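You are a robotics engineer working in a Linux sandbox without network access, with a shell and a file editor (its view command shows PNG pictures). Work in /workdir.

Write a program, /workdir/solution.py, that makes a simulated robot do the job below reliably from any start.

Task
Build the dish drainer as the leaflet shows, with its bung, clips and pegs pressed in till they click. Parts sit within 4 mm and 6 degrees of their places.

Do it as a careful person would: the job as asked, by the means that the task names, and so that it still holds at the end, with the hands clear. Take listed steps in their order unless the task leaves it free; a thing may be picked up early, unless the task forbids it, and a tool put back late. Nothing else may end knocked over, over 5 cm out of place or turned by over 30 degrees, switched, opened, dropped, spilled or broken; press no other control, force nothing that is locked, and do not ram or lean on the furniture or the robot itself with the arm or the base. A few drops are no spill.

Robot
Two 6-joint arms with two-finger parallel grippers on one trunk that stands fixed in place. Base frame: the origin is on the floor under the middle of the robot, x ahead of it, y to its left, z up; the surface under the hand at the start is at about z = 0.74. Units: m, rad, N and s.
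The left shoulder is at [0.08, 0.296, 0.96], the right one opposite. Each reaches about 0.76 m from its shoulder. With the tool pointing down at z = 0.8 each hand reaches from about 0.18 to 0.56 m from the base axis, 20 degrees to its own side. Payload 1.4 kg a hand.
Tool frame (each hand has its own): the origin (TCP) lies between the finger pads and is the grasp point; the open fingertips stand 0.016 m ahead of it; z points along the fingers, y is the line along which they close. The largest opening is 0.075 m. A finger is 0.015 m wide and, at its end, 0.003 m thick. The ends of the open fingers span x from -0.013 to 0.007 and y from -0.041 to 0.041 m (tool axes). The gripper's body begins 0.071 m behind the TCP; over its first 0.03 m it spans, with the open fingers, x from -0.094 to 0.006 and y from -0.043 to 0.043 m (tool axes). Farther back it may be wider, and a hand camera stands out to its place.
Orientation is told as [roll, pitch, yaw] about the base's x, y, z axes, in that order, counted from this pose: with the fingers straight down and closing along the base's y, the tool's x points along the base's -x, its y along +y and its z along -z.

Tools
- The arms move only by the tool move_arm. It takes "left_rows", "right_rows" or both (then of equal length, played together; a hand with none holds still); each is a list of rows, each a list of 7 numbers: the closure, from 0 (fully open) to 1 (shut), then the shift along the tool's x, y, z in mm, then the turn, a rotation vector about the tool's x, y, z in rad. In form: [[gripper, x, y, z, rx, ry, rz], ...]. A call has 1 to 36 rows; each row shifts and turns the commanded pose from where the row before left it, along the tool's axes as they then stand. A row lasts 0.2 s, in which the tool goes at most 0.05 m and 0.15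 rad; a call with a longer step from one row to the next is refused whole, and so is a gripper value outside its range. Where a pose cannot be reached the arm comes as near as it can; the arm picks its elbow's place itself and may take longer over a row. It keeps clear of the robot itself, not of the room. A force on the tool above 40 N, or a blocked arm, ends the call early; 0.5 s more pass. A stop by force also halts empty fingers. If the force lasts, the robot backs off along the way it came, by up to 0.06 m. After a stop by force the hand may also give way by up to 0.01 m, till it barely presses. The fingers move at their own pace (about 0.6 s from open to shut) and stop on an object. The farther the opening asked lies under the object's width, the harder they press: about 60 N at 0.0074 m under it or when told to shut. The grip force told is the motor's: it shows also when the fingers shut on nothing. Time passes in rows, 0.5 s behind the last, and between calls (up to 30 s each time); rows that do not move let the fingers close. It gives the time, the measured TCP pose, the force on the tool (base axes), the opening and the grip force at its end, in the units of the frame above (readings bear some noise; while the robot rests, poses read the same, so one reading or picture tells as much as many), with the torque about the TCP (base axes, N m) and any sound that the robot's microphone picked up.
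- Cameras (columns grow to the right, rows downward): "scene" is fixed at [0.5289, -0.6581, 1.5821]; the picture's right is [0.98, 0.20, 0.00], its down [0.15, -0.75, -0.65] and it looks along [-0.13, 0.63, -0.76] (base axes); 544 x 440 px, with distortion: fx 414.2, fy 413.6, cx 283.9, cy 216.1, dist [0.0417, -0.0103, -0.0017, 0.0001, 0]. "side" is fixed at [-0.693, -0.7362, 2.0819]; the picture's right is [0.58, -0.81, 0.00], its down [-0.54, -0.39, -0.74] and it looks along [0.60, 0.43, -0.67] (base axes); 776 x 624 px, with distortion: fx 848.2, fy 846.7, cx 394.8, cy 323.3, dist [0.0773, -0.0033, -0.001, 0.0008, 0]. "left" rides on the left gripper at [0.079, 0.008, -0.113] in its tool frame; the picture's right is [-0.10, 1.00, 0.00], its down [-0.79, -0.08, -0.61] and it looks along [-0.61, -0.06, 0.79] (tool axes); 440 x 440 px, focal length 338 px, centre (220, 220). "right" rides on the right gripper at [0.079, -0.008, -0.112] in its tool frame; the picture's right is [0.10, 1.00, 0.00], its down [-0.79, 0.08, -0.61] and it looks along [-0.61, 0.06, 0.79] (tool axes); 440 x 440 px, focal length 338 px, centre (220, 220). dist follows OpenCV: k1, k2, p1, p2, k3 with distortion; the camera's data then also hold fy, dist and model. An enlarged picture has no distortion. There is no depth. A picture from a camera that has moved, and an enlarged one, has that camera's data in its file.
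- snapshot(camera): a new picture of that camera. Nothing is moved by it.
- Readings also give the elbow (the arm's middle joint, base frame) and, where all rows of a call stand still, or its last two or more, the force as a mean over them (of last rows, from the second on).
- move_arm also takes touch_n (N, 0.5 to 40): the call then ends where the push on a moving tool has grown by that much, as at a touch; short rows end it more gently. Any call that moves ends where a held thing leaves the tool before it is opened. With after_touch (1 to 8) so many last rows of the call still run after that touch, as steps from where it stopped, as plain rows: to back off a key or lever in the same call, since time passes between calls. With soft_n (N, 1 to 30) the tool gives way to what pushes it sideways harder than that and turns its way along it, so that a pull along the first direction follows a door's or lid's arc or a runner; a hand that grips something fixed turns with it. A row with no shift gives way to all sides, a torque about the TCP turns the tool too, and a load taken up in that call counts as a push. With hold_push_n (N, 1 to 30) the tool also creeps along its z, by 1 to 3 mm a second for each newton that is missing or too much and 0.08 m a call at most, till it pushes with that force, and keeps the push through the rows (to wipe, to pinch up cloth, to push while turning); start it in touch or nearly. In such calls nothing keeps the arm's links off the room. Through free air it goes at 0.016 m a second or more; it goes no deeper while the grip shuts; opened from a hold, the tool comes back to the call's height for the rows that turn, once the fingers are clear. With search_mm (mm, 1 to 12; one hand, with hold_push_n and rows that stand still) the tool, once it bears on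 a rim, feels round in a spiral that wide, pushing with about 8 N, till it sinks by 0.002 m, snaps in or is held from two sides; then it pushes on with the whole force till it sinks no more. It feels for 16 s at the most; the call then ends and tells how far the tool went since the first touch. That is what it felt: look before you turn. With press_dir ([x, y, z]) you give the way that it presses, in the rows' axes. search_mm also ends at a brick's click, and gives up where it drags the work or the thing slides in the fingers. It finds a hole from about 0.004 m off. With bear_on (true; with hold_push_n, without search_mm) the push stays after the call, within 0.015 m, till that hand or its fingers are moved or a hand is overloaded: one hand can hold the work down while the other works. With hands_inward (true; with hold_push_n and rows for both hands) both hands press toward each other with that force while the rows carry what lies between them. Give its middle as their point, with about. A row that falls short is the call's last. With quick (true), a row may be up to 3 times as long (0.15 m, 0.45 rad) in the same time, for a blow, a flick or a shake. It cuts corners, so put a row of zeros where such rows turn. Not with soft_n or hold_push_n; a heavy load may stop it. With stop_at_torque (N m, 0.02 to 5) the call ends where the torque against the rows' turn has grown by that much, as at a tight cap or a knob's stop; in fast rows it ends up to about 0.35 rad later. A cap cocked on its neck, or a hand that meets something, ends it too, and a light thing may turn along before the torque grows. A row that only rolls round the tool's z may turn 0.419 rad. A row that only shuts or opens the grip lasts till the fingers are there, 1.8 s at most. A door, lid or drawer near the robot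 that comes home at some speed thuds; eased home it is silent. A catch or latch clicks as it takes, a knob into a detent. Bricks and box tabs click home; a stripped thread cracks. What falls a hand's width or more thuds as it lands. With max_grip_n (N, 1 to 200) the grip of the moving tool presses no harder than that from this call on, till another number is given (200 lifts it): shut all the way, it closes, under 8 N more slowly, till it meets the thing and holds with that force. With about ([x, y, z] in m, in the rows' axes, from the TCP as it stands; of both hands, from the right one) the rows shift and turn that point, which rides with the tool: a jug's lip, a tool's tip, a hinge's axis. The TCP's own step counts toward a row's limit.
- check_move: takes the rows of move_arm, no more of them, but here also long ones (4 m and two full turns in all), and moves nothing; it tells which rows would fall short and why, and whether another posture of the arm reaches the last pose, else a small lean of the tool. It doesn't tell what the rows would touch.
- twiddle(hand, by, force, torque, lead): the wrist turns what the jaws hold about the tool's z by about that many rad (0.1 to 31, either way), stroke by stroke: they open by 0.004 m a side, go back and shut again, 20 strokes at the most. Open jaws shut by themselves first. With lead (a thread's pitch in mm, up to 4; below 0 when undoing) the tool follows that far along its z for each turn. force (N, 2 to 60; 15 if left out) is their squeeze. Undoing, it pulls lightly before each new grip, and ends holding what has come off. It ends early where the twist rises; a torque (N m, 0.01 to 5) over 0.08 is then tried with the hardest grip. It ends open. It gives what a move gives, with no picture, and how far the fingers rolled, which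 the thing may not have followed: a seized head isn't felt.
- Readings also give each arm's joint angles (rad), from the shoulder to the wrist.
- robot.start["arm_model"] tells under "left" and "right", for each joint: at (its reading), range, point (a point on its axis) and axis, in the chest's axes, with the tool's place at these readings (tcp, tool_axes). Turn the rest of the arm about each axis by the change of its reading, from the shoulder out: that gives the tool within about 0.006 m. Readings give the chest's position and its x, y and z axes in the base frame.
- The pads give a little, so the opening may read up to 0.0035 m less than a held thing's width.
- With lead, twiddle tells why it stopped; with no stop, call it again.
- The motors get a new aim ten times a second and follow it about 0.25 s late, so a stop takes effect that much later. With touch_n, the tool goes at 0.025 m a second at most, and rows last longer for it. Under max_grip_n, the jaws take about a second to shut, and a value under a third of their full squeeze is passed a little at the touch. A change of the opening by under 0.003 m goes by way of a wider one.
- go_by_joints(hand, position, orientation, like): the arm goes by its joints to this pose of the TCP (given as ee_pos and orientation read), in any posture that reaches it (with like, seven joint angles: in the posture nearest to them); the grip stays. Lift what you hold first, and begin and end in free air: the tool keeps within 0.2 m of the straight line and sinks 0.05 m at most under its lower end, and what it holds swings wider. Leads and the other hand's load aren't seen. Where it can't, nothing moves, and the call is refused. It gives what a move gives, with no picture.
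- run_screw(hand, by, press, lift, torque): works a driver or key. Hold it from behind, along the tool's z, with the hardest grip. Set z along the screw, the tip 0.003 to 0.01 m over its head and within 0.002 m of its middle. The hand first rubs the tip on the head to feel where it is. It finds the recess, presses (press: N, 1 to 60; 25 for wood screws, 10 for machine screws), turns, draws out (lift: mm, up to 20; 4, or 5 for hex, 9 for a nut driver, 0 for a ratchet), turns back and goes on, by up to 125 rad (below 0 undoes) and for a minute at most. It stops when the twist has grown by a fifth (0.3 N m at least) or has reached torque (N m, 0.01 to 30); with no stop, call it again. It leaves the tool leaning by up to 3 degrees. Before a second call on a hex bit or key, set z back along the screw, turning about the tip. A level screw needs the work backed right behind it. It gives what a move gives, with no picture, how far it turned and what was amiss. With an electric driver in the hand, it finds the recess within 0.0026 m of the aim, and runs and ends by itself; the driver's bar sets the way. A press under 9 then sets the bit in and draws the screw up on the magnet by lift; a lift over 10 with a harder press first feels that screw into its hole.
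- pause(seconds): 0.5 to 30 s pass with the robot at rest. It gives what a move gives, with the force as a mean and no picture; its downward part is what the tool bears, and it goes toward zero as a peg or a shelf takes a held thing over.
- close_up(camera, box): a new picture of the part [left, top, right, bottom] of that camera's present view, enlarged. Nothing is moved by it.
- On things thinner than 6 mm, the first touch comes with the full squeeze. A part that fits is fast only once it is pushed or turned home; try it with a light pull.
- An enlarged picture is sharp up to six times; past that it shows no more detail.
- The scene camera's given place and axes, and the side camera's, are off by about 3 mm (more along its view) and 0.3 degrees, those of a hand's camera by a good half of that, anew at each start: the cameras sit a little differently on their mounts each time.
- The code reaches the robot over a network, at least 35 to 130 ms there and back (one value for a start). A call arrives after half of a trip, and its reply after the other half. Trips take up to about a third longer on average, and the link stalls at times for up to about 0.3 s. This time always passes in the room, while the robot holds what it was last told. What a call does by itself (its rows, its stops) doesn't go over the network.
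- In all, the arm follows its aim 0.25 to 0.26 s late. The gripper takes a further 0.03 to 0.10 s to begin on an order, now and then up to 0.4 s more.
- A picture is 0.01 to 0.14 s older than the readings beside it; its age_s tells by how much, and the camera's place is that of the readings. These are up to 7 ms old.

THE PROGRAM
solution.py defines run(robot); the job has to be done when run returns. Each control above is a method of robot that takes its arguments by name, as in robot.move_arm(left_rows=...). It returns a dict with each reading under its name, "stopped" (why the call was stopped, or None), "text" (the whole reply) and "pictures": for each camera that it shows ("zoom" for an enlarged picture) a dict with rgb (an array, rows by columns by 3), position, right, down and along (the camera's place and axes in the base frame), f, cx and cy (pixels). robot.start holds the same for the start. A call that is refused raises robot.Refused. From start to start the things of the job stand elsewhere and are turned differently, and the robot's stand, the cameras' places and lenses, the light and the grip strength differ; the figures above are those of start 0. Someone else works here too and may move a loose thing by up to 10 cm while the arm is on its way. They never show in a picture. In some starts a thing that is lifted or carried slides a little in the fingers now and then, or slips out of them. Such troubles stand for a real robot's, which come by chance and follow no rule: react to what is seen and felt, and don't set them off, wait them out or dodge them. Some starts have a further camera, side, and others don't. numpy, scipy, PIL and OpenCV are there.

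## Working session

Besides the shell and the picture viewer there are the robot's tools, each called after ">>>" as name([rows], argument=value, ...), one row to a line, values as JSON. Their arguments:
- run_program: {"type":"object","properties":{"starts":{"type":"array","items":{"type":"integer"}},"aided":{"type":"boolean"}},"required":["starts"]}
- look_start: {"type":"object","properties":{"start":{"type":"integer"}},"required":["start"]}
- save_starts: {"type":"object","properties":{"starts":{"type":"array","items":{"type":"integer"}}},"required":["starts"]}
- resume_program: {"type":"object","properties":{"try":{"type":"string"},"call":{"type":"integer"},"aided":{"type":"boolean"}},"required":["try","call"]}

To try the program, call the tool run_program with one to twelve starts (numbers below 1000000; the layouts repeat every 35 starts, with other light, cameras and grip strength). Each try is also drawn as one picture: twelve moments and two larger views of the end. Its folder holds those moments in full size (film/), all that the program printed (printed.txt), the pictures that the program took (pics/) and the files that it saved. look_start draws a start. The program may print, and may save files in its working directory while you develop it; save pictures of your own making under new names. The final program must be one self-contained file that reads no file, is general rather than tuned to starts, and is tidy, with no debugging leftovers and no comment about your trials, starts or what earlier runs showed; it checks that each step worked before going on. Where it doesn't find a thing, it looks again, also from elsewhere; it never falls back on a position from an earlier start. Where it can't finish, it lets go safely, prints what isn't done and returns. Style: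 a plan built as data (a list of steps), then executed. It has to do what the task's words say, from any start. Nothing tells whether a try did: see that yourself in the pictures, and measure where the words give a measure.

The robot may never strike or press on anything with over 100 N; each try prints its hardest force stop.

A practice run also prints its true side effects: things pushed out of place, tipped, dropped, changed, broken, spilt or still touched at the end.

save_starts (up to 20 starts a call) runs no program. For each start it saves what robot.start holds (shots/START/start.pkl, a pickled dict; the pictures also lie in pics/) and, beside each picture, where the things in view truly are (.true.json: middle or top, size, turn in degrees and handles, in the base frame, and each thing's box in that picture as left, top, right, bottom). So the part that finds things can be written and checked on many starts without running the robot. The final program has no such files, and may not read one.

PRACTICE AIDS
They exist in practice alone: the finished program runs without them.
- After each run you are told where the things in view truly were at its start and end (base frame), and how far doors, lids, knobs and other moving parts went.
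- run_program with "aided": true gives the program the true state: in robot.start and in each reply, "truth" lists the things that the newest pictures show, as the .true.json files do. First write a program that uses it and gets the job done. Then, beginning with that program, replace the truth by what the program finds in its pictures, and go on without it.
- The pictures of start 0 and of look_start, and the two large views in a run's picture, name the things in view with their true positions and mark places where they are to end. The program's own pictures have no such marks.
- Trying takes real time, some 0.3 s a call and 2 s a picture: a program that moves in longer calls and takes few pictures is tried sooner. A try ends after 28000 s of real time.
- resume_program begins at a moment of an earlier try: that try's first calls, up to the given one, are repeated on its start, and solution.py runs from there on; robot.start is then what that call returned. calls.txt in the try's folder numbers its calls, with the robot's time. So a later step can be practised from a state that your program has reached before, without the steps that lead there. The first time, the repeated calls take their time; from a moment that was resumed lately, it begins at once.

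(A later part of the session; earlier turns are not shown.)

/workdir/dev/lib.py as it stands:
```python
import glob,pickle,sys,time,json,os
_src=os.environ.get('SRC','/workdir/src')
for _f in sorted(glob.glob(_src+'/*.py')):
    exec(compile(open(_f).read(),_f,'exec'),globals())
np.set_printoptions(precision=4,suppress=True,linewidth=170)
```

```bash
cd /workdir; cat src/f_arm.py; cat dev/devrun.py; cat dev/t_now.py
```

```text
# ---------------------------------------------------------------- cameras and arms

class Trouble(Exception):
    """A step has not gone as planned."""


class Link:
    """Calls the robot, and keeps track of what its microphone tells about the catches."""

    def __init__(self, robot):
        self.robot, self.start = robot, robot.start
        self.clicked, self.catches, self.popped_at = False, 0, None  # the last catch; how many hold; the hands when one gave

    def __call__(self, control, **arguments):
        try:
            reply = getattr(self.robot, control)(**arguments)
        except self.robot.Refused as refusal:
            raise Trouble("%s was refused: %s" % (control, refusal)) from None
        for sound in re.findall("snap|click|pop", reply["text"].partition("heard:")[2]):
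            self.clicked = sound != "pop"
            self.catches += 1 if self.clicked else -1
            self.popped_at = self.popped_at if self.clicked else np.array([reply[name + "_ee_pos"] for name in HANDS])
        return reply


class Camera(Frame):
    FINEST = 3.5 / MM  # pixels to the metre; the shapes are not known any finer

    def __init__(self, robot, name, belief, hand=None, tool=np.eye(4)):
        self.robot, self.name, self.lens = robot, name, View.of(robot.start["pictures"][name])
        doubt = spread(np.array([2, 2, 3]), 0.2) if hand else spread(np.array([3, 3, 5]), 0.3)
        super().__init__(belief, hand, inverse(tool) @ self.lens.place, doubt)

    def shoot(self, points):
        """A picture enlarged to hold these points, or None if they are out of sight."""
        lens, own = self.lens, apply(inverse(self.place), points)
        own = own[own[:, 2] > 0.02]
        if not len(own):
            return None
        spots = lens.project(own)
        low, high = np.maximum(spots.min(0) - 6, 0), np.minimum(spots.max(0) + 6, lens.size)
        if (high - low).min() < 8:
            return None
        share = min(1, max(*((high - low) / lens.size), 1 / 6, lens.f / np.median(own[:, 2]) / self.FINEST))
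        if share > 0.9:
            picture = self.robot("snapshot", camera=self.name)["pictures"][self.name]
        else:
            corner = np.clip((low + high - share * lens.size) / 2, 0, (1 - share) * lens.size)
            part = np.r_[corner, corner + share * lens.size].astype(int).tolist()
            picture = self.robot("close_up", camera=self.name, box=part)["pictures"]["zoom"]
        view = View.of(picture)
        view.place = self.place
        return view


class Arm:
    """Moves one arm. Postures are motor angles; the aim runs ahead of them by the joints' friction."""

    OPEN = 0.075
    TRAIL = np.array([0.25, 0.45, 0.3, 0.3, 0.17, 0.27]) * DEG
    RUN_UP = 1.0 * DEG
    GIVE = 1 / np.array([80, 80, 80, 10, 10, 10])  # rad per N m

    def __init__(self, robot, name, belief):
        self.robot, self.name, self.side = robot, name, 1 if name == "left" else -1
        self.kinematics = kinematics = Kinematics(robot.start["arm_model"][name], pose(robot.start["chest position"]))
        self.reply, self.closure, self.held, self.grip = robot.start, 0.0, None, None
        self.aim, self.dropped = self.reading, False
        self.goal = kinematics.solve(self.aim)
        self.way, self.trail, self.bias = np.zeros(6), self.TRAIL.copy(), np.zeros(6)
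        self.hand = Hand(belief, kinematics, self.goal)
        self.camera = Camera(robot, name, belief, self.hand, self.aim)
        shoulder, elbow, knuckle, wrist = kinematics.skeleton(kinematics.links(kinematics.zero)) / MM
        bump = elbow + 50 * unit(np.cross(knuckle - elbow, kinematics.axes[2]))
        motor = wrist + 75 * kinematics.axes[4] * np.sign(kinematics.axes[4] @ (wrist - shoulder))
        self.limbs = [(link, Shape([bar(*ends, "robot") for ends in bars], 15)) for link, bars in (
            (1, [(shoulder, elbow, 45)]), (2, [(elbow, knuckle, 42), (bump, knuckle, 45)]),
            (3, [(knuckle, wrist, 45), (wrist, motor, 38)]))]

    @property
    def reading(self):
        turn = Rotation.from_euler("xyz", self.reply[self.name + "_orientation"]).as_matrix()
        return pose(self.reply[self.name + "_ee_pos"], turn @ FINGERS_DOWN)

    @property
    def gap(self):
        return self.reply[self.name + "_finger_gap"]

    @property
    def empty(self):
        """Whether the fingers have shut on less than the part that they are believed to hold."""
        return self.gap < min(self.grip.width - 4.5 * MM, 3 * MM) or self.dropped

    @property
    def force(self):
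        return np.array(self.reply.get(self.name + "_mean force", self.reply[self.name + "_force"]))

    @staticmethod
    def gripper(tool, gap):
        return [(FINGERS[side], tool @ pose(Y * side * gap / 2)) for side in (-1, 1)] + [(PALM, tool), (HAND_CAMERA, tool)]

    def body(self, q, gap):
        """Shapes and true poses at one posture or several: fingers, palm, camera, upper arm, forearm, wrist."""
        links = [self.hand.stand @ link for link in self.kinematics.links(self.hand.true_joints(q))]
        return self.gripper(links[-1] @ self.kinematics.tool, gap) + [(shape, links[i]) for i, shape in self.limbs]

    def leeway(self, postures, gap, within):
        """How near the gripper comes to the robot's own body as the robot reckons it, from the motors' angles."""
        links = self.kinematics.links(postures)
        tools = links[-1] @ self.kinematics.tool
        if tools[:, 0, 3].min() > 0.36:
            return np.full(len(postures), within)
        points = np.vstack([apply(place, shape.skin[::int(0.02 / shape.grain)]) for shape, place in self.gripper(np.eye(4), gap)])
        pairs = (BEAM, tools, 0), (POSTS, tools, 0), (self.limbs[0][1], inverse(links[1]) @ tools, 5 * MM)
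        return np.min([shape.distance(apply(places, points).reshape(-1, 3), within + spare).reshape(len(tools), -1).min(1) - spare
                       for shape, places, spare in pairs], 0)

    def play(self, aims, kept, **options):
        """Send the arm through these aims. Gives False if it was stopped on the way."""
        for first in range(0, len(aims), 36):
            part = [self.aim, *aims[first:first + 36]]
            rows = [[self.closure, *(d[:3] / MM), *d[3:]] for d in map(difference, part, part[1:])]
            self.reply = self.robot("move_arm", **{self.name + "_rows": np.round(rows, 7).tolist()}, **options)
            self.hand.moved(self.kinematics.solve(self.reading), kept)
            self.aim = part[-1]
            self.dropped |= "left the" in str(self.reply["stopped"])
            if self.reply["stopped"] or "short" in self.reply["text"]:
                self.anchor()
                return False
        return True

    def anchor(self):
        """After a stop the robot's aim is known only roughly: set it anew, where the hand is."""
        position, orientation, joints = (self.reply[self.name + key] for key in ("_ee_pos", "_orientation", "_joint angles"))
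        self.aim = self.reading
        with suppress(Trouble):
            self.reply = self.robot("go_by_joints", hand=self.name, position=position, orientation=orientation, like=joints)
        self.hand.moved(self.kinematics.solve(self.reading), 0.8)
        self.goal, self.way = self.hand.q, np.zeros(6)

    def follow(self, postures, pace=0.035, kept=0.4, learn=0.2, **options):
        """Go through these postures, `pace` metres a row at most, gently at both ends."""
        corners = [self.goal, *postures]
        fine = np.vstack([np.linspace(a, b, int(abs(b - a).max() / (0.1 * DEG)) + 2) for a, b in zip(corners, corners[1:])])
        ways = [self.way]
        for step in np.diff(fine, axis=0):
            ways.append(np.clip(ways[-1] + step / (0.15 * DEG), -1, 1))
        aims = self.kinematics.forward(fine + np.array(ways) * self.trail + self.bias)
        aims[0] = self.aim
        effort = np.r_[0, np.cumsum(np.maximum(distance(aims[1:], aims[:-1]), angle(aims[1:], aims[:-1]) * 0.3))]
        ends = np.cumsum([int(abs(b - a).max() / (0.1 * DEG)) + 2 for a, b in zip(corners, corners[1:])]) - 1
        bends = [effort[i] for i, a, b, c in zip(ends, corners, corners[1:], corners[2:]) if unit(b - a) @ unit(c - b) < 0.8]
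        marks = []
        for begin, end in zip([0, *bends], [*bends, effort[-1]]):
            mark = begin
            while mark < end or not marks:
                mark = min(end, mark + min(pace, 6 * MM + mark - begin, 1.5 * MM + (end - mark) / 2))
                marks.append(mark)
        self.way, self.goal = ways[-1], fine[-1]
        arrived = self.play(aims[np.r_[np.searchsorted(effort, marks[:-1]), -1].astype(int)], kept, **options)
        if arrived and learn:
            short = np.clip(self.goal - self.hand.q, -DEG, DEG)
            self.trail = np.clip(self.trail + 0.12 * short * self.way, 0, DEG)
            self.bias += learn * short
        return arrived

    def straight(self, start, end):
        """The postures along a straight way between two true poses, as far as the arm reaches."""
        count = int(max(distance(start, end) / (6 * MM), angle(start, end) / (2 * DEG))) + 2
        postures, room = self.hand.joints_for(np.array([blend(start, end, s) for s in np.linspace(0, 1, count)]))
        return postures[np.minimum.accumulate(room) > 0.015]

    def shift(self, step, **options):
        """Go straight on by a step in the base's axes, as far as the arm reaches."""
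        start = self.hand.pose_at(self.goal)
        postures = self.straight(start, shifted(start, step))
        return len(postures) < 2 or self.follow(postures[1:] + self.goal - postures[0], **options)

    def glide(self, place, **options):
        postures = self.straight(self.hand.pose_at(self.goal), place)
        return len(postures) < 2 or self.follow(postures[1:], **options)

    def settle(self, place, along):
        """Come to a true pose with every joint already moving as it will for going on `along` a direction."""
        postures = self.straight(place, shifted(place, -along * 7 * MM))
        if not len(postures):
            raise Trouble("out of reach")
        way = np.where(postures[0] - postures[-1] < -0.02 * DEG, -1, 1)
        run_up = postures[0] - way * np.maximum(abs(postures[0] - postures[-1]), self.RUN_UP * np.array([0.6, 1, 1, 1, 0.6, 1]))
        return self.follow([run_up, postures[0]], kept=0.8, learn=0.35)

    def push(self, force, place=None, rows=3):
        """Aim beyond the goal, or a new one, by as much as makes the soft joints press with a force (base axes)."""
        if place is not None:
            goal = self.hand.joints_for(place)[0]
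            self.way, self.goal = np.clip(self.way + (goal - self.goal) / (0.15 * DEG), -1, 1), goal
        torque = self.kinematics.jacobian(self.goal)[:3].T @ (force @ self.hand.pose_at(self.goal)[:3, :3])
        ends = np.array([self.kinematics.solve(self.aim), self.goal + self.way * self.trail + self.bias + torque * self.GIVE])
        tools = self.kinematics.forward(ends)
        rows = max(rows, int(max(distance(*tools) / 0.02, angle(*tools) / 0.08)) + 1)
        return self.play(self.kinematics.forward(np.linspace(*ends, rows + 1)[1:]), 0.9)

    def set_gap(self, gap, **options):
        self.closure = float(np.clip(1 - gap / self.OPEN, 0, 1))
        self.play([self.aim] * 3, 0.98, **options)
import lib
from lib import *
from models import draw
import traceback,io
from PIL import Image
G=lib.__dict__
STATE=dict(n=0,calls=0,truth={},fits=[],verb=True)
def tag(thing): return thing.kind.name.replace(' ','_')+str(STATE['cell'].stock[thing.kind.name].index(thing))
def say(*a): print('[%d]'%STATE['calls'],*a,file=STATE['log'],flush=True)
G['say']=say; G['tag']=tag; G['print']=say
def tw(d): return '%s %s'%((d[:3]*1e3).round(1),(d[3:]/DEG).round(1))
G['tw']=tw
class Spy:
    def __init__(s,robot): s._r=robot; s.start=robot.start; s.Refused=robot.Refused
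    def __getattr__(s,name):
        f=getattr(s._r,name)
        def call(**k):
            r=f(**k); STATE['calls']+=1
            if STATE['calls']>STATE.get('cap',1500): raise RuntimeError('cap')
            if r.get('truth'): STATE['truth']=r['truth']
            if name=='move_arm':
                odd=[l for l in r['text'].split('\n') if l and not l.startswith(('left_','right_','chest','clock','stops so far')) and 'joints allow' not in l]
                if odd: say('   >>',[o.replace('the force on the tool changed by as much as was asked; the commanded pose now lies on the row\'s line, as far along as the tool got','touch') for o in odd])
            return r
        return call
_fit=Cell.fit
def fit(self,camera,view,thing,*a,**k):
    rel,cov=self.belief.doubt(thing,camera); f=_fit(self,camera,view,thing,*a,**k); STATE['n']+=1; n=STATE['n']
    d=difference(rel,f.place)
    say('  fit',n,camera.name,tag(thing),'%.2f'%f.score,f.count,'sur %.1f'%f.surprise,'e%.2f'%f.ends,tw(d))
    oth=[(s.__dict__.setdefault('label',None),p) for s,p in self.backdrop(camera,thing)]
    if not hasattr(view,'id'):
        view.id='%s/v/%04d.jpg'%(os.getcwd(),n); view.id='v/%04d.png'%n; Image.fromarray(np.clip(view.image,0,255).astype('uint8')).save(view.id,compress_level=1); view.id=n
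    STATE['fits'].append(dict(n=n,call=STATE['calls'],view=view.id,f=view.f,centre=view.centre,cam=camera.name,camplace=camera.place,kind=thing.kind.name,tag=tag(thing),rel=rel,cov=cov,place=f.place,score=f.score,others=oth,held=isinstance(thing.parent,Hand),fitted=thing.fitted))
    return f
Cell.fit=fit
_like=Cell.likeness
def like(self,*a):
    r=_like(self,*a); say('     likeness %.2f'%r); return r
Cell.likeness=like
for _k,_v in list(G.items()):
    if isinstance(_v,Shape): _v.label=_k
for _s in (-1,1): FINGERS[_s].label=_s
class P(pickle.Pickler):
    def persistent_id(s,o):
        if isinstance(o,Spy): return ('robot',0)
        if isinstance(o,Kind): return ('kind',o.name)
        if isinstance(o,Shape) and getattr(o,'label',None) is not None: return ('shape',o.label)
class U(pickle.Unpickler):
    def persistent_load(s,i):
        return STATE.get('robot') if i[0]=='robot' else KINDS[i[1]] if i[0]=='kind' else FINGERS[i[1]] if i[1] in (-1,1) else G.get(i[1],POSTS)
def checkpoint(cell,note=''):
    P(open('ck%04d.pkl'%STATE['calls'],'wb')).dump((cell,STATE['n'])); say('CHECKPOINT',note)
G['checkpoint']=checkpoint
def restore(run,call):
    d='/workdir/runs/'+run if os.path.isdir('/workdir/runs/'+run) else sorted(glob.glob('/workdir/runs/%s*'%run))[-1]
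    cell,STATE['n']=U(open(d+'/ck%04d.pkl'%call,'rb')).load(); STATE['calls']=call; STATE['cell']=cell
    for g in cell.stock.values():
        for t in g: t.shape=t.kind.shape; t.__dict__.setdefault('pinned',True)
    for a in cell.arms: a.__dict__.setdefault('adrift',False); a.__dict__.setdefault('dropped',False)
    if not hasattr(cell,'robot'):
        cell.robot=Link(STATE['robot']) if STATE.get('robot') else None
        for o in cell.arms+cell.cameras+[a.camera for a in cell.arms]: o.robot=cell.robot
        for t in cell.stock['peg']:
            if t.parent is cell.holder: t.reset(cell.holder,at_mm(min(HOLDER_PEGS,key=lambda x:abs(x*MM-t.local[0,3])),-70,11),spread(.5,.5))
    if 'beam' not in cell.stock:
        cell.beam=Thing(cell.belief,KINDS['beam']); cell.beam.loosen(spread(.5,.03)); cell.beam.known=True; cell.stock['beam']=[cell.beam]; cell.mishaps=[]; cell.attempt=None; cell.room[0]=(POSTS,np.eye(4))
        if STATE.get('robot'): cell.look(cell.cameras[0],[cell.beam])
        elif 'start' in run:
            v=View.of(pickle.load(open('/workdir/shots/%s/start.pkl'%run.split('start')[1],'rb'))['pictures']['scene']); cam=cell.cameras[0]
            f=_fit(cell,cam,v,cell.beam,spread(np.array([7,3,.5]),.1)); cell.belief.learn(cell.beam,cam,f.place,f.information,f.gradient)
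    for a,b in zip(getattr(cell,'plan',()),leaflet()): a.seat=b.seat; a.__dict__.setdefault('stand',None)
    cell.__dict__.setdefault('faults',[])
    for s in getattr(cell,'plan',()): s.__dict__.setdefault('sunk',None)
    if cell.robot is not None and not hasattr(cell.robot,'catches'): cell.robot.catches=sum(bool(s.clicks and s.thing) for s in getattr(cell,'plan',())); cell.robot.popped_at=None
    return cell
def report(cell):
    for t in cell.things:
        say(tag(t),(t.middle*1e3).round(1),'yaw %.1f'%(heading(t.place)/DEG),'tilt %.1f'%(np.arccos(min(1,t.place[2,2]))/DEG))
    say('missing',[tag(t) for g in cell.stock.values() for t in g if not t.known])
def plan(cell):
    if not hasattr(cell,'plan'): cell.plan=leaflet()
    return cell.plan
def wrap(body=None,resume=None):
    if body is None: return lambda b: wrap(b,resume)
    def run(robot):
        os.makedirs('v',exist_ok=True); STATE['log']=open('log.txt','w'); t0=time.time()
        STATE['robot']=Spy(robot)
        cell=STATE['cell']=restore(*resume) if resume else Cell(STATE['robot'])
        try: body(cell)
        except Exception: traceback.print_exc(-2,file=STATE['log']); print(traceback.format_exc().split('\n')[-2])
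        pickle.dump(STATE['fits'],open('fits.pkl','wb'))
        pickle.dump(dict(things=[(t.kind.name,t.place) for t in cell.things],room=[p for s,p in cell.room],
            hands=[(a.hand.errors,a.hand.foot.local) for a in cell.arms]),open('cell.pkl','wb'))
        checkpoint(cell,'end')
        say('real time %.0f cpu %.0f'%(time.time()-t0,time.process_time()))
    return run
def truths(*names,zmin=0):
    T=STATE['truth']; T=T.get('things',[]) if isinstance(T,dict) else T
    return ' '.join('%s%s/%s'%(t['name'].split()[-1][0],np.round(np.array(t['centre'])*1e3).astype(int).tolist(),t['tilt']) for t in T if any(n in t['name'] for n in names) and t['centre'][2]>zmin).replace(', ',',')
def job(cell,fresh=True):
    PL=plan(cell)
    try:
        if fresh: survey(cell)
        build(cell,PL)
    except Trouble as e: say('GAVE UP',e); checkpoint(cell,'gave up')
    withdraw(cell)
    say('UNDONE',[s.part for s in PL if not s.thing],cell.faults)
"""t_now.py RUN call [arm seat|src|rough n]: plan the next step at a checkpoint"""
from devrun import *
STATE['log']=sys.stdout
cell=restore(sys.argv[1],int(sys.argv[2])); PL=plan(cell); i=[s.thing is None for s in PL].index(True); step=PL[i]; kind=KINDS[step.part]
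for t in cell.stock[step.part]:
    if not t.fitted: print(tag(t),t.known,(t.middle*1e3).round(),round(heading(t.place)/DEG))
def desc(m): return 'none' if not m else '%s %s cost %.1f %s w%.0f z %s %s'%(tag(m.thing),m.take.arm.name,m.cost,((m.take.grip.place@PAD)[:3,3]*1e3).round(),m.take.grip.width*1e3,m.take.tool(m.thing.place)[:3,2].round(2),'relay %s'%m.goal.place(cell)[:3,3] if m.goal is not step else 'handover' if m.meeting else '')
if len(sys.argv)<4:
    t0=time.time(); p=Planner(cell,step,PL[i+1:]); print(desc(p.move() or p.clearing()),'%.1fs'%(time.time()-t0)); sys.exit()
arm=cell.arms[int(sys.argv[3])]; what=sys.argv[4]; sp=Space(cell,arm,[cell.other(arm)])
for t in [t for t in cell.stock[step.part] if not t.fitted and t.known][:1 if what=='seat' else 9]:
  A=Access(sp,kind,step.place(cell),seat=True) if what=='seat' else Access(sp,kind,t.place,kind.rough if what=='rough' else None)
  print(tag(t),'finite',np.isfinite(A.costs).sum())
  rows=[]
  for g,t in zip(*np.nonzero(np.isfinite(A.costs))):
    grip=A.grips[g]; tool=A.tools[g,t]; h=Hold(arm,grip,kind.twins[t],False); q,room=arm.hand.joints_for(np.array([h.tool(A.place,b) for b in (0,.012,.028,.045)])); body=arm.body(q,grip.width+.011)
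    gaps=[round(sp.gaps(s,p,.02,(1.5+5.5*abs(tool[2,1]))*MM*(i<2)).min()*1e3) for i,(s,p) in enumerate(body) if i!=4]
    rows.append((-min(gaps),'%s w%.0f sk%.0f z %s x %s cost %.1f room %.2f %s %s'%(((grip.place@PAD)[:3,3]*1e3).round(),grip.width*1e3,grip.skew/DEG,tool[:3,2].round(2),tool[:3,0].round(1),A.costs[g,t],room.min(),gaps,bool(A.check(g,t)))))
  for r in sorted(rows)[:int(sys.argv[5])]: print(r[1])
```

```bash
cd /workdir; cat dev/sum.sh; bash dev/sum.sh 035 200 | cut -c1-260; bash dev/sum.sh 034 200 | cut -c1-260
```

```text
#!/bin/bash
# sum.sh RUN: troubles and sounds per start
for d in $(ls -d /workdir/runs/${1}_* | sort -V); do echo "## ${d##*_} $(tail -1 $d/log.txt)"
grep -a "TROUBLE\|GAVE\|missing\|Error\|>>" $d/log.txt | grep -v "heard: snap'\]$\|missing \[\]" | sed -e 's/   >> //; s/TROUBLE/T:/' | awk '{k=$0; sub(/^[^ ]* /,"",k); if(seen[k]++<1) print}' | cut -c1-${2:-150}; done
## start3 [924] real time 2101 cpu 185
[532] T: the rod does not go in
[708] ['heard: snap', 'stopped in row 3 (right hand): the arm was blocked; the commanded pose is now the measured one']
## start14 [1016] real time 2256 cpu 195
[84] missing ['handle_clip1', 'long_clip1']
[334] T: no long clip is within reach
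[359] missing ['handle_clip1']
[363] T: the long clip is not where it was
[387] T: no way to seat the long clip as it is held
[516] T: the long clip does not go in
[586] ['stopped in row 3 (left hand): the arm was blocked; the commanded pose is now the measured one']
[738] ['stopped in row 3 (right hand): the arm was blocked; the commanded pose is now the measured one']
[1004] GAVE UP the long clip does not go in
## start22 [1208] real time 2384 cpu 239
[650] ['stopped in row 1 (right hand): the held thing left the tool; the commanded pose is now the measured one']
[654] T: the peg is not in the hand
[716] missing ['peg3']
[824] T: no peg is within reach
[951] T: the peg is not where it was
[1207] GAVE UP no peg is within reach
## start24 [721] real time 1762 cpu 134
## start25 [809] real time 1742 cpu 211
[101] missing ['handle_clip1']
[561] T: no handle clip is within reach
[808] GAVE UP no handle clip is within reach
## start26 [1008] real time 2369 cpu 194
[293] T: the rod does not go in
[451] ['stopped in row 16 (left hand): the held thing left the tool; the commanded pose is now the measured one']
## start27 [753] real time 1790 cpu 138
[430] ['heard: thud', 'stopped in row 29 (left hand): the held thing left the tool; the commanded pose is now the measured one']
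[431] T: the left arm was stopped on its way
## start28 [890] real time 1973 cpu 179
[353] T: out of reach
## start29 [1014] real time 2312 cpu 193
[800] T: the pot does not go in
[949] T: the divider is not in its seat
## start30 [1132] real time 2380 cpu 189
[254] T: the rod does not go in
## start31 [870] real time 1952 cpu 155
[304] ['stopped in row 11 (left hand): the held thing left the tool; the commanded pose is now the measured one']
[305] T: the left arm was stopped on its way
## start32 [755] real time 1791 cpu 136
## start2 [1084] real time 2462 cpu 171
[360] T: the long clip is not where it was
[490] T: the rod does not go in
[730] ['heard: pop']
[806] T: the handle clip does not go in
## start3 [509] real time 1173 cpu 147
[209] T: the tray is not where it was
[215] ['stopped in row 5 (right hand): touch']
[261] missing ['side1']
[261] T: no side is within reach
[508] GAVE UP no side is within reach
## start6 [745] real time 1738 cpu 145
## start7 [722] real time 1649 cpu 116
## start8 [791] real time 1857 cpu 146
## start9 [711] real time 1656 cpu 115
## start11 [785] real time 1852 cpu 146
[172] T: the rod is not where it was
[447] T: the rod has to be taken another way
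## start12 [805] real time 1850 cpu 138
[452] T: the rod is not in the hand
[453] ['stopped in row 2 (left hand): the held thing left the tool; the commanded pose is now the measured one']
[454] T: the left arm was stopped on its way
## start14 [2634] real time 5989 cpu 501
[114] missing ['holder0', 'side0', 'side1', 'peg0', 'peg1', 'peg2', 'peg3', 'divider0', 'handle_clip1', 'long_clip0', 'long_clip1']
[140] T: no side is within reach
[191] missing ['holder0', 'side1', 'peg0', 'peg1', 'peg2', 'peg3', 'divider0', 'handle_clip1', 'long_clip0', 'long_clip1']
[294] missing ['holder0', 'peg0', 'peg1', 'peg2', 'peg3', 'divider0', 'handle_clip1', 'long_clip0', 'long_clip1']
[297] T: the side has to be taken another way
[464] T: no long clip is within reach
[498] missing ['holder0', 'peg0', 'peg1', 'peg2', 'peg3', 'divider0', 'handle_clip1']
[619] T: the long clip does not go in
[681] ['stopped in row 3 (right hand): the arm was blocked; the commanded pose is now the measured one']
[1190] ['stopped in row 10 (right hand): the arm was blocked; the commanded pose is now the measured one']
[1646] T: the long clip is not gripped
[1777] T: the rod is not in its seat
[1920] T: no handle clip is within reach
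[1928] missing ['holder0', 'peg0', 'peg1', 'peg2', 'peg3', 'divider0']
[1963] T: no peg is within reach
[2019] missing ['holder0', 'peg2', 'peg3', 'divider0']
[2060] T: the peg is not where it was
[2070] missing ['holder0', 'divider0']
[2095] ['heard: pop']
[2221] missing ['holder0', 'peg3', 'divider0']
[2441] T: no divider is within reach
[2633] GAVE UP no divider is within reach
## start18 [744] real time 1698 cpu 119
## start20 [1004] real time 2278 cpu 196
[97] missing ['handle_clip1']
[100] T: the bung is not where it was
[486] T: the rod is not in its seat
[666] T: no handle clip is within reach
## start22 [1100] real time 2328 cpu 233
[76] missing ['side0', 'side1', 'peg0', 'peg1', 'peg2', 'peg3', 'divider0']
[103] T: no side is within reach
[116] missing ['peg0', 'peg1', 'peg2', 'peg3', 'divider0']
[594] T: no peg is within reach
[694] T: the peg has to be taken another way
[730] T: the peg is not where it was
[855] T: no way to seat the divider as it is held
[929] ['stopped in row 21 (left hand): touch']
[965] missing ['divider0']
[965] T: no divider is within reach
[1006] T: the divider has to be taken another way
[1099] GAVE UP no divider is within reach
```

```bash
cd /workdir; for s in 14 25 52 57; do echo == $s; grep -n "confirm.*True\|DROP\|DONE\|GAVE" runs/038_start$s/log.txt | sed -n '1,200p' | awk -F: '{print $2}' | grep -v "^\[[0-9]\]\|^\[[0-9][0-9]\] " | cut -c1-110; done
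```

```text
== 14
[134]      confirm long_clip1 True merit 1.66 [297. 199. 748.] up [0. 0. 1.] h 0
[149] DROP peg3
[214]      confirm peg3 True merit 1.14 [ 526. -270.  747.] up [-1.  0. -0.] h 16
[241] DONE peg
[276] DONE side
[321] DONE side
[331] DROP long_clip0
[345]      confirm long_clip0 True merit 1.05 [ 508. -226.  747.] up [0. 1. 0.] h 7
[376] DONE long clip
[388] DROP handle_clip1
[400]      confirm handle_clip1 True merit 1.84 [561.  49. 747.] up [ 0.   1.  -0.1] h 7
[450] GAVE UP handle clip no handle clip is within reach
[483] DONE pot
[494] DROP divider0
[535]      confirm divider0 True merit 1.26 [ 231. -317.  790.] up [0. 0. 1.] h 0
[646]      confirm divider0 True merit 1.25 [218.  41. 790.] up [0. 0. 1.] h 0
[677]      confirm divider0 True merit 1.12 [219. 201. 790.] up [0. 0. 1.] h 0
[705]      confirm divider0 True merit 1.26 [218. 231. 790.] up [0. 0. 1.] h 0
[729] GAVE UP divider the divider is not in the hand
== 25
[248] DONE peg
[283] DONE side
[295] DROP side1
[308]      confirm side1 True merit 1.57 [260.  42. 800.] up [0. 0. 1.] h 7
[363] DONE side
[375] DROP long_clip0
[387]      confirm long_clip0 True merit 2.13 [385. 152. 748.] up [0. 1. 0.] h 7
[437] DONE long clip
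[448] DROP handle_clip0
[544]      confirm handle_clip0 True merit 1.73 [206.  49. 747.] up [ 0.   1.  -0.1] h 7
[658]      confirm handle_clip0 True merit 1.83 [206.  52. 747.] up [ 0.   1.  -0.1] h 0
[783]      confirm handle_clip0 True merit 1.57 [206.  48. 747.] up [ 0.   1.  -0.1] h 0
[907]      confirm handle_clip0 True merit 1.84 [206.  48. 747.] up [ 0.   1.  -0.1] h 0
[1047]      confirm handle_clip0 True merit 1.80 [206.  48. 747.] up [ 0.   1.  -0.1] h 0
== 52
[198]      confirm peg3 True merit 1.16 [ 218. -445.  791.] up [0. 0. 1.] h 7
[214]      confirm peg3 True merit 1.15 [ 218. -446.  791.] up [0. 0. 1.] h 7
[241] DONE peg
[263]      confirm holder0 True merit 1.52 [ 375. -410.  804.] up [0. 0. 1.] h 0
[302] DONE side
[334] DONE side
[365] DROP long_clip1
[405]      confirm long_clip1 True merit 1.71 [326. -13. 749.] up [-0.  0. -1.] h 7
[461] DONE long clip
[472] DROP handle_clip0
[485]      confirm handle_clip0 True merit 1.69 [475. -72. 747.] up [ 0.   1.  -0.1] h 7
[509]      confirm handle_clip0 True merit 1.73 [476. -75. 747.] up [ 0.   1.  -0.1] h 7
[566]      confirm handle_clip0 True merit 1.69 [ 348. -128.  747.] up [ 0.   1.  -0.1] h 7
[621] DONE handle clip
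[651] DONE pot
[663] DROP divider0
[678]      confirm divider0 True merit 1.48 [211.  74. 742.] up [-1.  0.  0.] h 7
[730] DONE divider
== 57
[205]      confirm peg3 True merit 1.22 [710. -33. 747.] up [-1.  0. -0.] h 7
[232] DONE peg
[290] DONE side
[302] DROP side0
[394]      confirm side0 True merit 1.67 [390. -65. 800.] up [0. 0. 1.] h 7
[428] DONE side
[438] DROP long_clip0
[451]      confirm long_clip0 True merit 1.37 [ 487. -131.  749.] up [0. 0. 1.] h 7
[485] DONE long clip
[496] DROP handle_clip0
[508]      confirm handle_clip0 True merit 1.09 [605. 183. 764.] up [0. 0. 1.] h 7
[562] DONE handle clip
[594] DONE pot
[622] DROP divider0
[635]      confirm divider0 True merit 2.29 [463.  88. 742.] up [-1.  0.  0.] h 7
[659]      confirm divider0 True merit 2.09 [340. -42. 742.] up [-1.  0.  0.] h 0
[710] DONE divider
```

```bash
cd /workdir; cat dev/t_cm.py dev/mp.py; for s in 25 57 52; do echo == $s; grep -a "DROP peg" runs/038_start$s/log.txt; awk '/DROP peg/{f=1} /DONE peg/{f=0} f' runs/038_start$s/log.txt | grep -a "confirm\|sweep\|CHECK" | cut -c1-100 | head -24; ls runs/038_start$s/pics | wc -l; done; ls runs/038_start25/pics | sed -n '95,150p' | tr '\n' ' '
```

```text
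"""t_cm.py RUN map names: colour maps of saved pictures"""
from lib import *
from PIL import Image
d='/workdir/runs/'+sys.argv[1]+'/pics/'; rows=[]
for n in sys.argv[3:]:
    f=glob.glob(d+n+'*.png')[0]; im=np.array(Image.open(f).convert('RGB')).astype(np.float32); v=View(im,500,np.array([0,0]),np.eye(4)); m=colour_maps(v)
    row=[im.astype('uint8')]+[np.repeat((m[k]*255).astype('uint8')[...,None],3,2) for k in sys.argv[2].split(',')]
    rows.append(np.hstack([cv2.resize(r,(420,340)) for r in row]))
Image.fromarray(np.vstack(rows)).save('/workdir/pics/m.png')
"""mp.py RUN cols size names...: montage of saved pictures"""
import sys,glob
from PIL import Image,ImageDraw
import numpy as np
d='/workdir/runs/'+sys.argv[1]+'/pics/'; cols=int(sys.argv[2]); S=int(sys.argv[3]); fs=[glob.glob(d+n+'*.png')[0] for n in sys.argv[4:]]
M=Image.new('RGB',(cols*S,S*((len(fs)+cols-1)//cols)))
for i,f in enumerate(fs):
    a=Image.open(f).convert('RGB'); a=Image.fromarray((255*(np.array(a)/255)**.75).astype('uint8')); k=S/max(a.size); a=a.resize((int(a.width*k),int(a.height*k))); ImageDraw.Draw(a).text((3,3),f.split('/')[-1],fill=(255,255,0)); M.paste(a,(i%cols*S,i//cols*S))
M.save('/workdir/pics/m.png')
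== 25
[74] DROP peg2
[77] CHECKPOINT trouble
[77] CHECKPOINT done
[88] sweep gain 32.5 of 81.6
[92]      confirm peg2 False merit 0.00 [317. 338. 747.] up [-1.  0. -0.] h 7
[93]      confirm peg2 False merit 0.00 [317. 338. 747.] up [-1.  0. -0.] h 7
[94]      confirm peg2 False merit 0.00 [350. 336. 747.] up [-1.  0. -0.] h 7
[95]      confirm peg2 False merit 0.00 [359. 336. 747.] up [-1.  0. -0.] h 7
[95] sweep gain 16.8 of 57.3
[98] sweep gain 6.4 of 44.7
[101] sweep gain 3.8 of 39.9
[104] sweep gain 1.3 of 37.0
[107]      confirm peg2 False merit 0.00 [552. 372. 747.] up [-1.  0. -0.] h 13
[108]      confirm peg2 False merit 0.00 [552. 372. 747.] up [-1.  0. -0.] h 13
[109]      confirm peg2 False merit 0.00 [509. 334. 747.] up [-1.  0. -0.] h 7
[110]      confirm peg2 False merit 0.00 [510. 334. 747.] up [-1.  0. -0.] h 7
[112]      confirm peg2 False merit 0.00 [ 222. -288.  792.] up [0. 0. 1.] h 13
[113]      confirm peg2 False merit 0.00 [ 212. -257.  747.] up [-1.  0. -0.] h 7
[114]      confirm peg2 False merit 0.00 [ 132. -194.  747.] up [-1.  0. -0.] h 0
[115]      confirm peg2 False merit 0.00 [ 132. -303.  747.] up [-1.  0. -0.] h 0
[117]      confirm peg2 False merit 0.00 [513. 487. 747.] up [-1.  0. -0.] h 13
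[118]      confirm peg2 False merit 0.00 [513. 487. 747.] up [-1.  0. -0.] h 13
[119]      confirm peg2 False merit 0.00 [510. 346. 747.] up [-1.  0. -0.] h 13
[120]      confirm peg2 False merit 0.00 [508. 346. 747.] up [-1.  0. -0.] h 13
[123]      confirm peg2 False merit 0.00 [516. 348. 747.] up [-1.  0. -0.] h 7
1546
== 57
[64] DROP peg3
[67] CHECKPOINT trouble
[67] CHECKPOINT done
[77]      confirm peg3 False merit 0.00 [ 650. -329.  747.] up [-1.  0. -0.] h 7
[78]      confirm peg3 False merit 0.00 [ 650. -329.  747.] up [-1.  0. -0.] h 7
[79]      confirm peg3 False merit 0.00 [ 645. -233.  747.] up [-1.  0. -0.] h 7
[80]      confirm peg3 False merit 0.00 [ 645. -236.  747.] up [-1.  0. -0.] h 7
[82] sweep gain 33.5 of 49.7
[86]      confirm peg3 False merit 0.00 [667. -99. 747.] up [-1.  0. -0.] h 13
[87]      confirm peg3 False merit 0.00 [285. -27. 747.] up [-1.  0. -0.] h 0
[88]      confirm peg3 False merit 0.00 [283. -30. 747.] up [-1.  0. -0.] h 0
[89]      confirm peg3 False merit 0.00 [ 526. -210.  791.] up [0. 0. 1.] h 7
[89] sweep gain 12.1 of 24.5
[93]      confirm peg3 False merit 0.00 [ 665. -103.  747.] up [-1.  0. -0.] h 10
[93] sweep gain 5.8 of 15.5
[97]      confirm peg3 False merit 0.00 [665. -86. 747.] up [-1.  0. -0.] h 7
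[98]      confirm peg3 False merit 0.00 [ 396. -318.  791.] up [0. 0. 1.] h 16
[99]      confirm peg3 False merit 0.00 [ 567. -207.  747.] up [-1.  0. -0.] h 7
[100]      confirm peg3 False merit 0.00 [ 507. -210.  747.] up [-1.  0. -0.] h 7
[100] sweep gain 2.3 of 11.1
[104]      confirm peg3 False merit 0.00 [666. -94. 747.] up [-1.  0. -0.] h 10
[105]      confirm peg3 False merit 0.00 [ 549. -208.  791.] up [0. 0. 1.] h 7
[106]      confirm peg3 False merit 0.00 [ 594. -205.  747.] up [-1.  0. -0.] h 7
[107]      confirm peg3 False merit 0.00 [ 596. -205.  747.] up [-1.  0. -0.] h 13
[107] sweep gain 0.9 of 9.4
804
== 52
[98] DROP peg3
[101] CHECKPOINT trouble
[101] CHECKPOINT done
[111]      confirm peg3 False merit 0.00 [ 429. -354.  747.] up [-1.  0. -0.] h 7
[112]      confirm peg3 False merit 0.00 [ 431. -354.  747.] up [-1.  0. -0.] h 7
[113]      confirm peg3 False merit 0.00 [ 426. -418.  747.] up [-1.  0. -0.] h 7
[114]      confirm peg3 False merit 0.00 [ 425. -418.  747.] up [-1.  0. -0.] h 7
[117]      confirm peg3 False merit 0.00 [ 441. -289.  747.] up [-1.  0. -0.] h 7
[118]      confirm peg3 False merit 0.00 [ 443. -289.  747.] up [-1.  0. -0.] h 7
[119]      confirm peg3 False merit 0.00 [ 440. -352.  747.] up [-1.  0. -0.] h 10
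[120]      confirm peg3 False merit 0.00 [ 431. -352.  747.] up [-1.  0. -0.] h 7
[124]      confirm peg3 False merit 0.00 [ 429. -354.  747.] up [-1.  0. -0.] h 7
[125]      confirm peg3 False merit 0.00 [ 431. -354.  747.] up [-1.  0. -0.] h 7
[126]      confirm peg3 False merit 0.00 [ 428. -418.  747.] up [-1.  0. -0.] h 7
[127]      confirm peg3 False merit 0.00 [ 453. -291.  747.] up [-1.  0. -0.] h 13
[130]      confirm peg3 False merit 0.00 [ 431. -355.  747.] up [-1.  0. -0.] h 7
[131]      confirm peg3 False merit 0.00 [ 431. -355.  747.] up [-1.  0. -0.] h 7
[132]      confirm peg3 False merit 0.00 [ 428. -418.  747.] up [-1.  0. -0.] h 10
[133]      confirm peg3 False merit 0.00 [ 453. -291.  747.] up [-1.  0. -0.] h 13
[133] sweep gain 24.8 of 72.7
[137]      confirm peg3 False merit 0.00 [ 596. -402.  747.] up [-1.  0. -0.] h 0
[138]      confirm peg3 False merit 0.00 [ 563. -400.  747.] up [-1.  0. -0.] h 0
[139]      confirm peg3 False merit 0.00 [ 554. -399.  747.] up [-1.  0. -0.] h 0
[140]      confirm peg3 False merit 0.00 [ 596. -402.  747.] up [-1.  0. -0.] h 0
[140] sweep gain 8.0 of 54.1
850
075_zoom.json 075_zoom.png 076_zoom.json 076_zoom.png 077_zoom.json 077_zoom.png 082_zoom.json 082_zoom.png 085_zoom.json 085_zoom.png 089_zoom.json 089_zoom.png 097_zoom.json 097_zoom.png 098_zoom.json 098_zoom.png 099_zoom.json 099_zoom.png 1000_zoom.json 1000_zoom.png 1002_zoom.json 1002_zoom.png 1003_zoom.json 1003_zoom.png 1005_zoom.json 1005_zoom.png 1007_left.json 1007_left.png 1008_zoom.json 1008_zoom.png 1009_zoom.json 1009_zoom.png 100_zoom.json 100_zoom.png 1010_zoom.json 1010_zoom.png 1011_zoom.json 1011_zoom.png 1014_right.json 1014_right.png 1017_left.json 1017_left.png 1018_zoom.json 1018_zoom.png 1019_zoom.json 1019_zoom.png 101_zoom.json 101_zoom.png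 1020_zoom.json 1020_zoom.png 1021_zoom.json 1021_zoom.png 1024_right.json 1024_right.png 1025_zoom.json 1025_zoom.png 
```

```bash
cd /workdir; ls runs/038_start25/pics | grep png | grep "^0[89]\|^10[0-9]_" | tr '\n' ' '; echo; ls runs/038_start57/pics | grep png | grep "^0[789]" | tr '\n' ' '; python dev/mp.py 038_start25 4 400 082_ 085_ 089_ 097_ 098_ 099_ 100_ 101_; cat runs/038_start25/pics/082_zoom.json | head -30; sed -n 75,110p runs/038_start25/calls.txt | cut -c1-90
```

```text
082_zoom.png 085_zoom.png 089_zoom.png 097_zoom.png 098_zoom.png 099_zoom.png 100_zoom.png 101_zoom.png 102_zoom.png 103_zoom.png 104_zoom.png 105_zoom.png 106_zoom.png 108_right.png 109_right.png 
070_zoom.png 073_zoom.png 077_zoom.png 085_zoom.png 086_zoom.png 087_zoom.png 088_zoom.png 089_zoom.png 090_zoom.png 091_zoom.png 092_zoom.png 093_zoom.png 094_zoom.png 095_zoom.png 096_zoom.png 097_zoom.png 099_zoom.png {"position": [0.2556, -0.3325, 0.9561], "right": [0.1193, 0.9927, -0.0173], "down": [0.6558, -0.0657, 0.752], "along": [0.7455, -0.1011, -0.6589], "f": 637.7, "cx": 215.3, "cy": 372.0, "age_s": 0.054}75 116.0 s move_arm
76 117.8 s move_arm
77 119.2 s move_arm
78 123.3 s move_arm
79 123.4 s close_up
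80 123.6 s close_up
81 123.8 s close_up
82 124.1 s close_up
83 124.4 s close_up
84 124.6 s close_up
85 124.8 s close_up
86 125.1 s close_up
87 125.5 s close_up
88 125.8 s close_up
89 129.3 s move_arm
90 129.4 s snapshot
91 129.6 s snapshot
92 130.2 s close_up
93 131.0 s close_up
94 131.9 s close_up
95 132.8 s close_up
96 136.4 s move_arm
97 136.5 s snapshot
98 136.8 s snapshot
99 140.2 s move_arm
100 140.3 s close_up
101 140.6 s snapshot
102 143.3 s move_arm
103 143.4 s close_up
104 143.8 s snapshot
105 144.9 s close_up
106 145.2 s close_up
107 146.1 s close_up
108 146.8 s close_up
109 147.4 s close_up
110 148.1 s close_up
```

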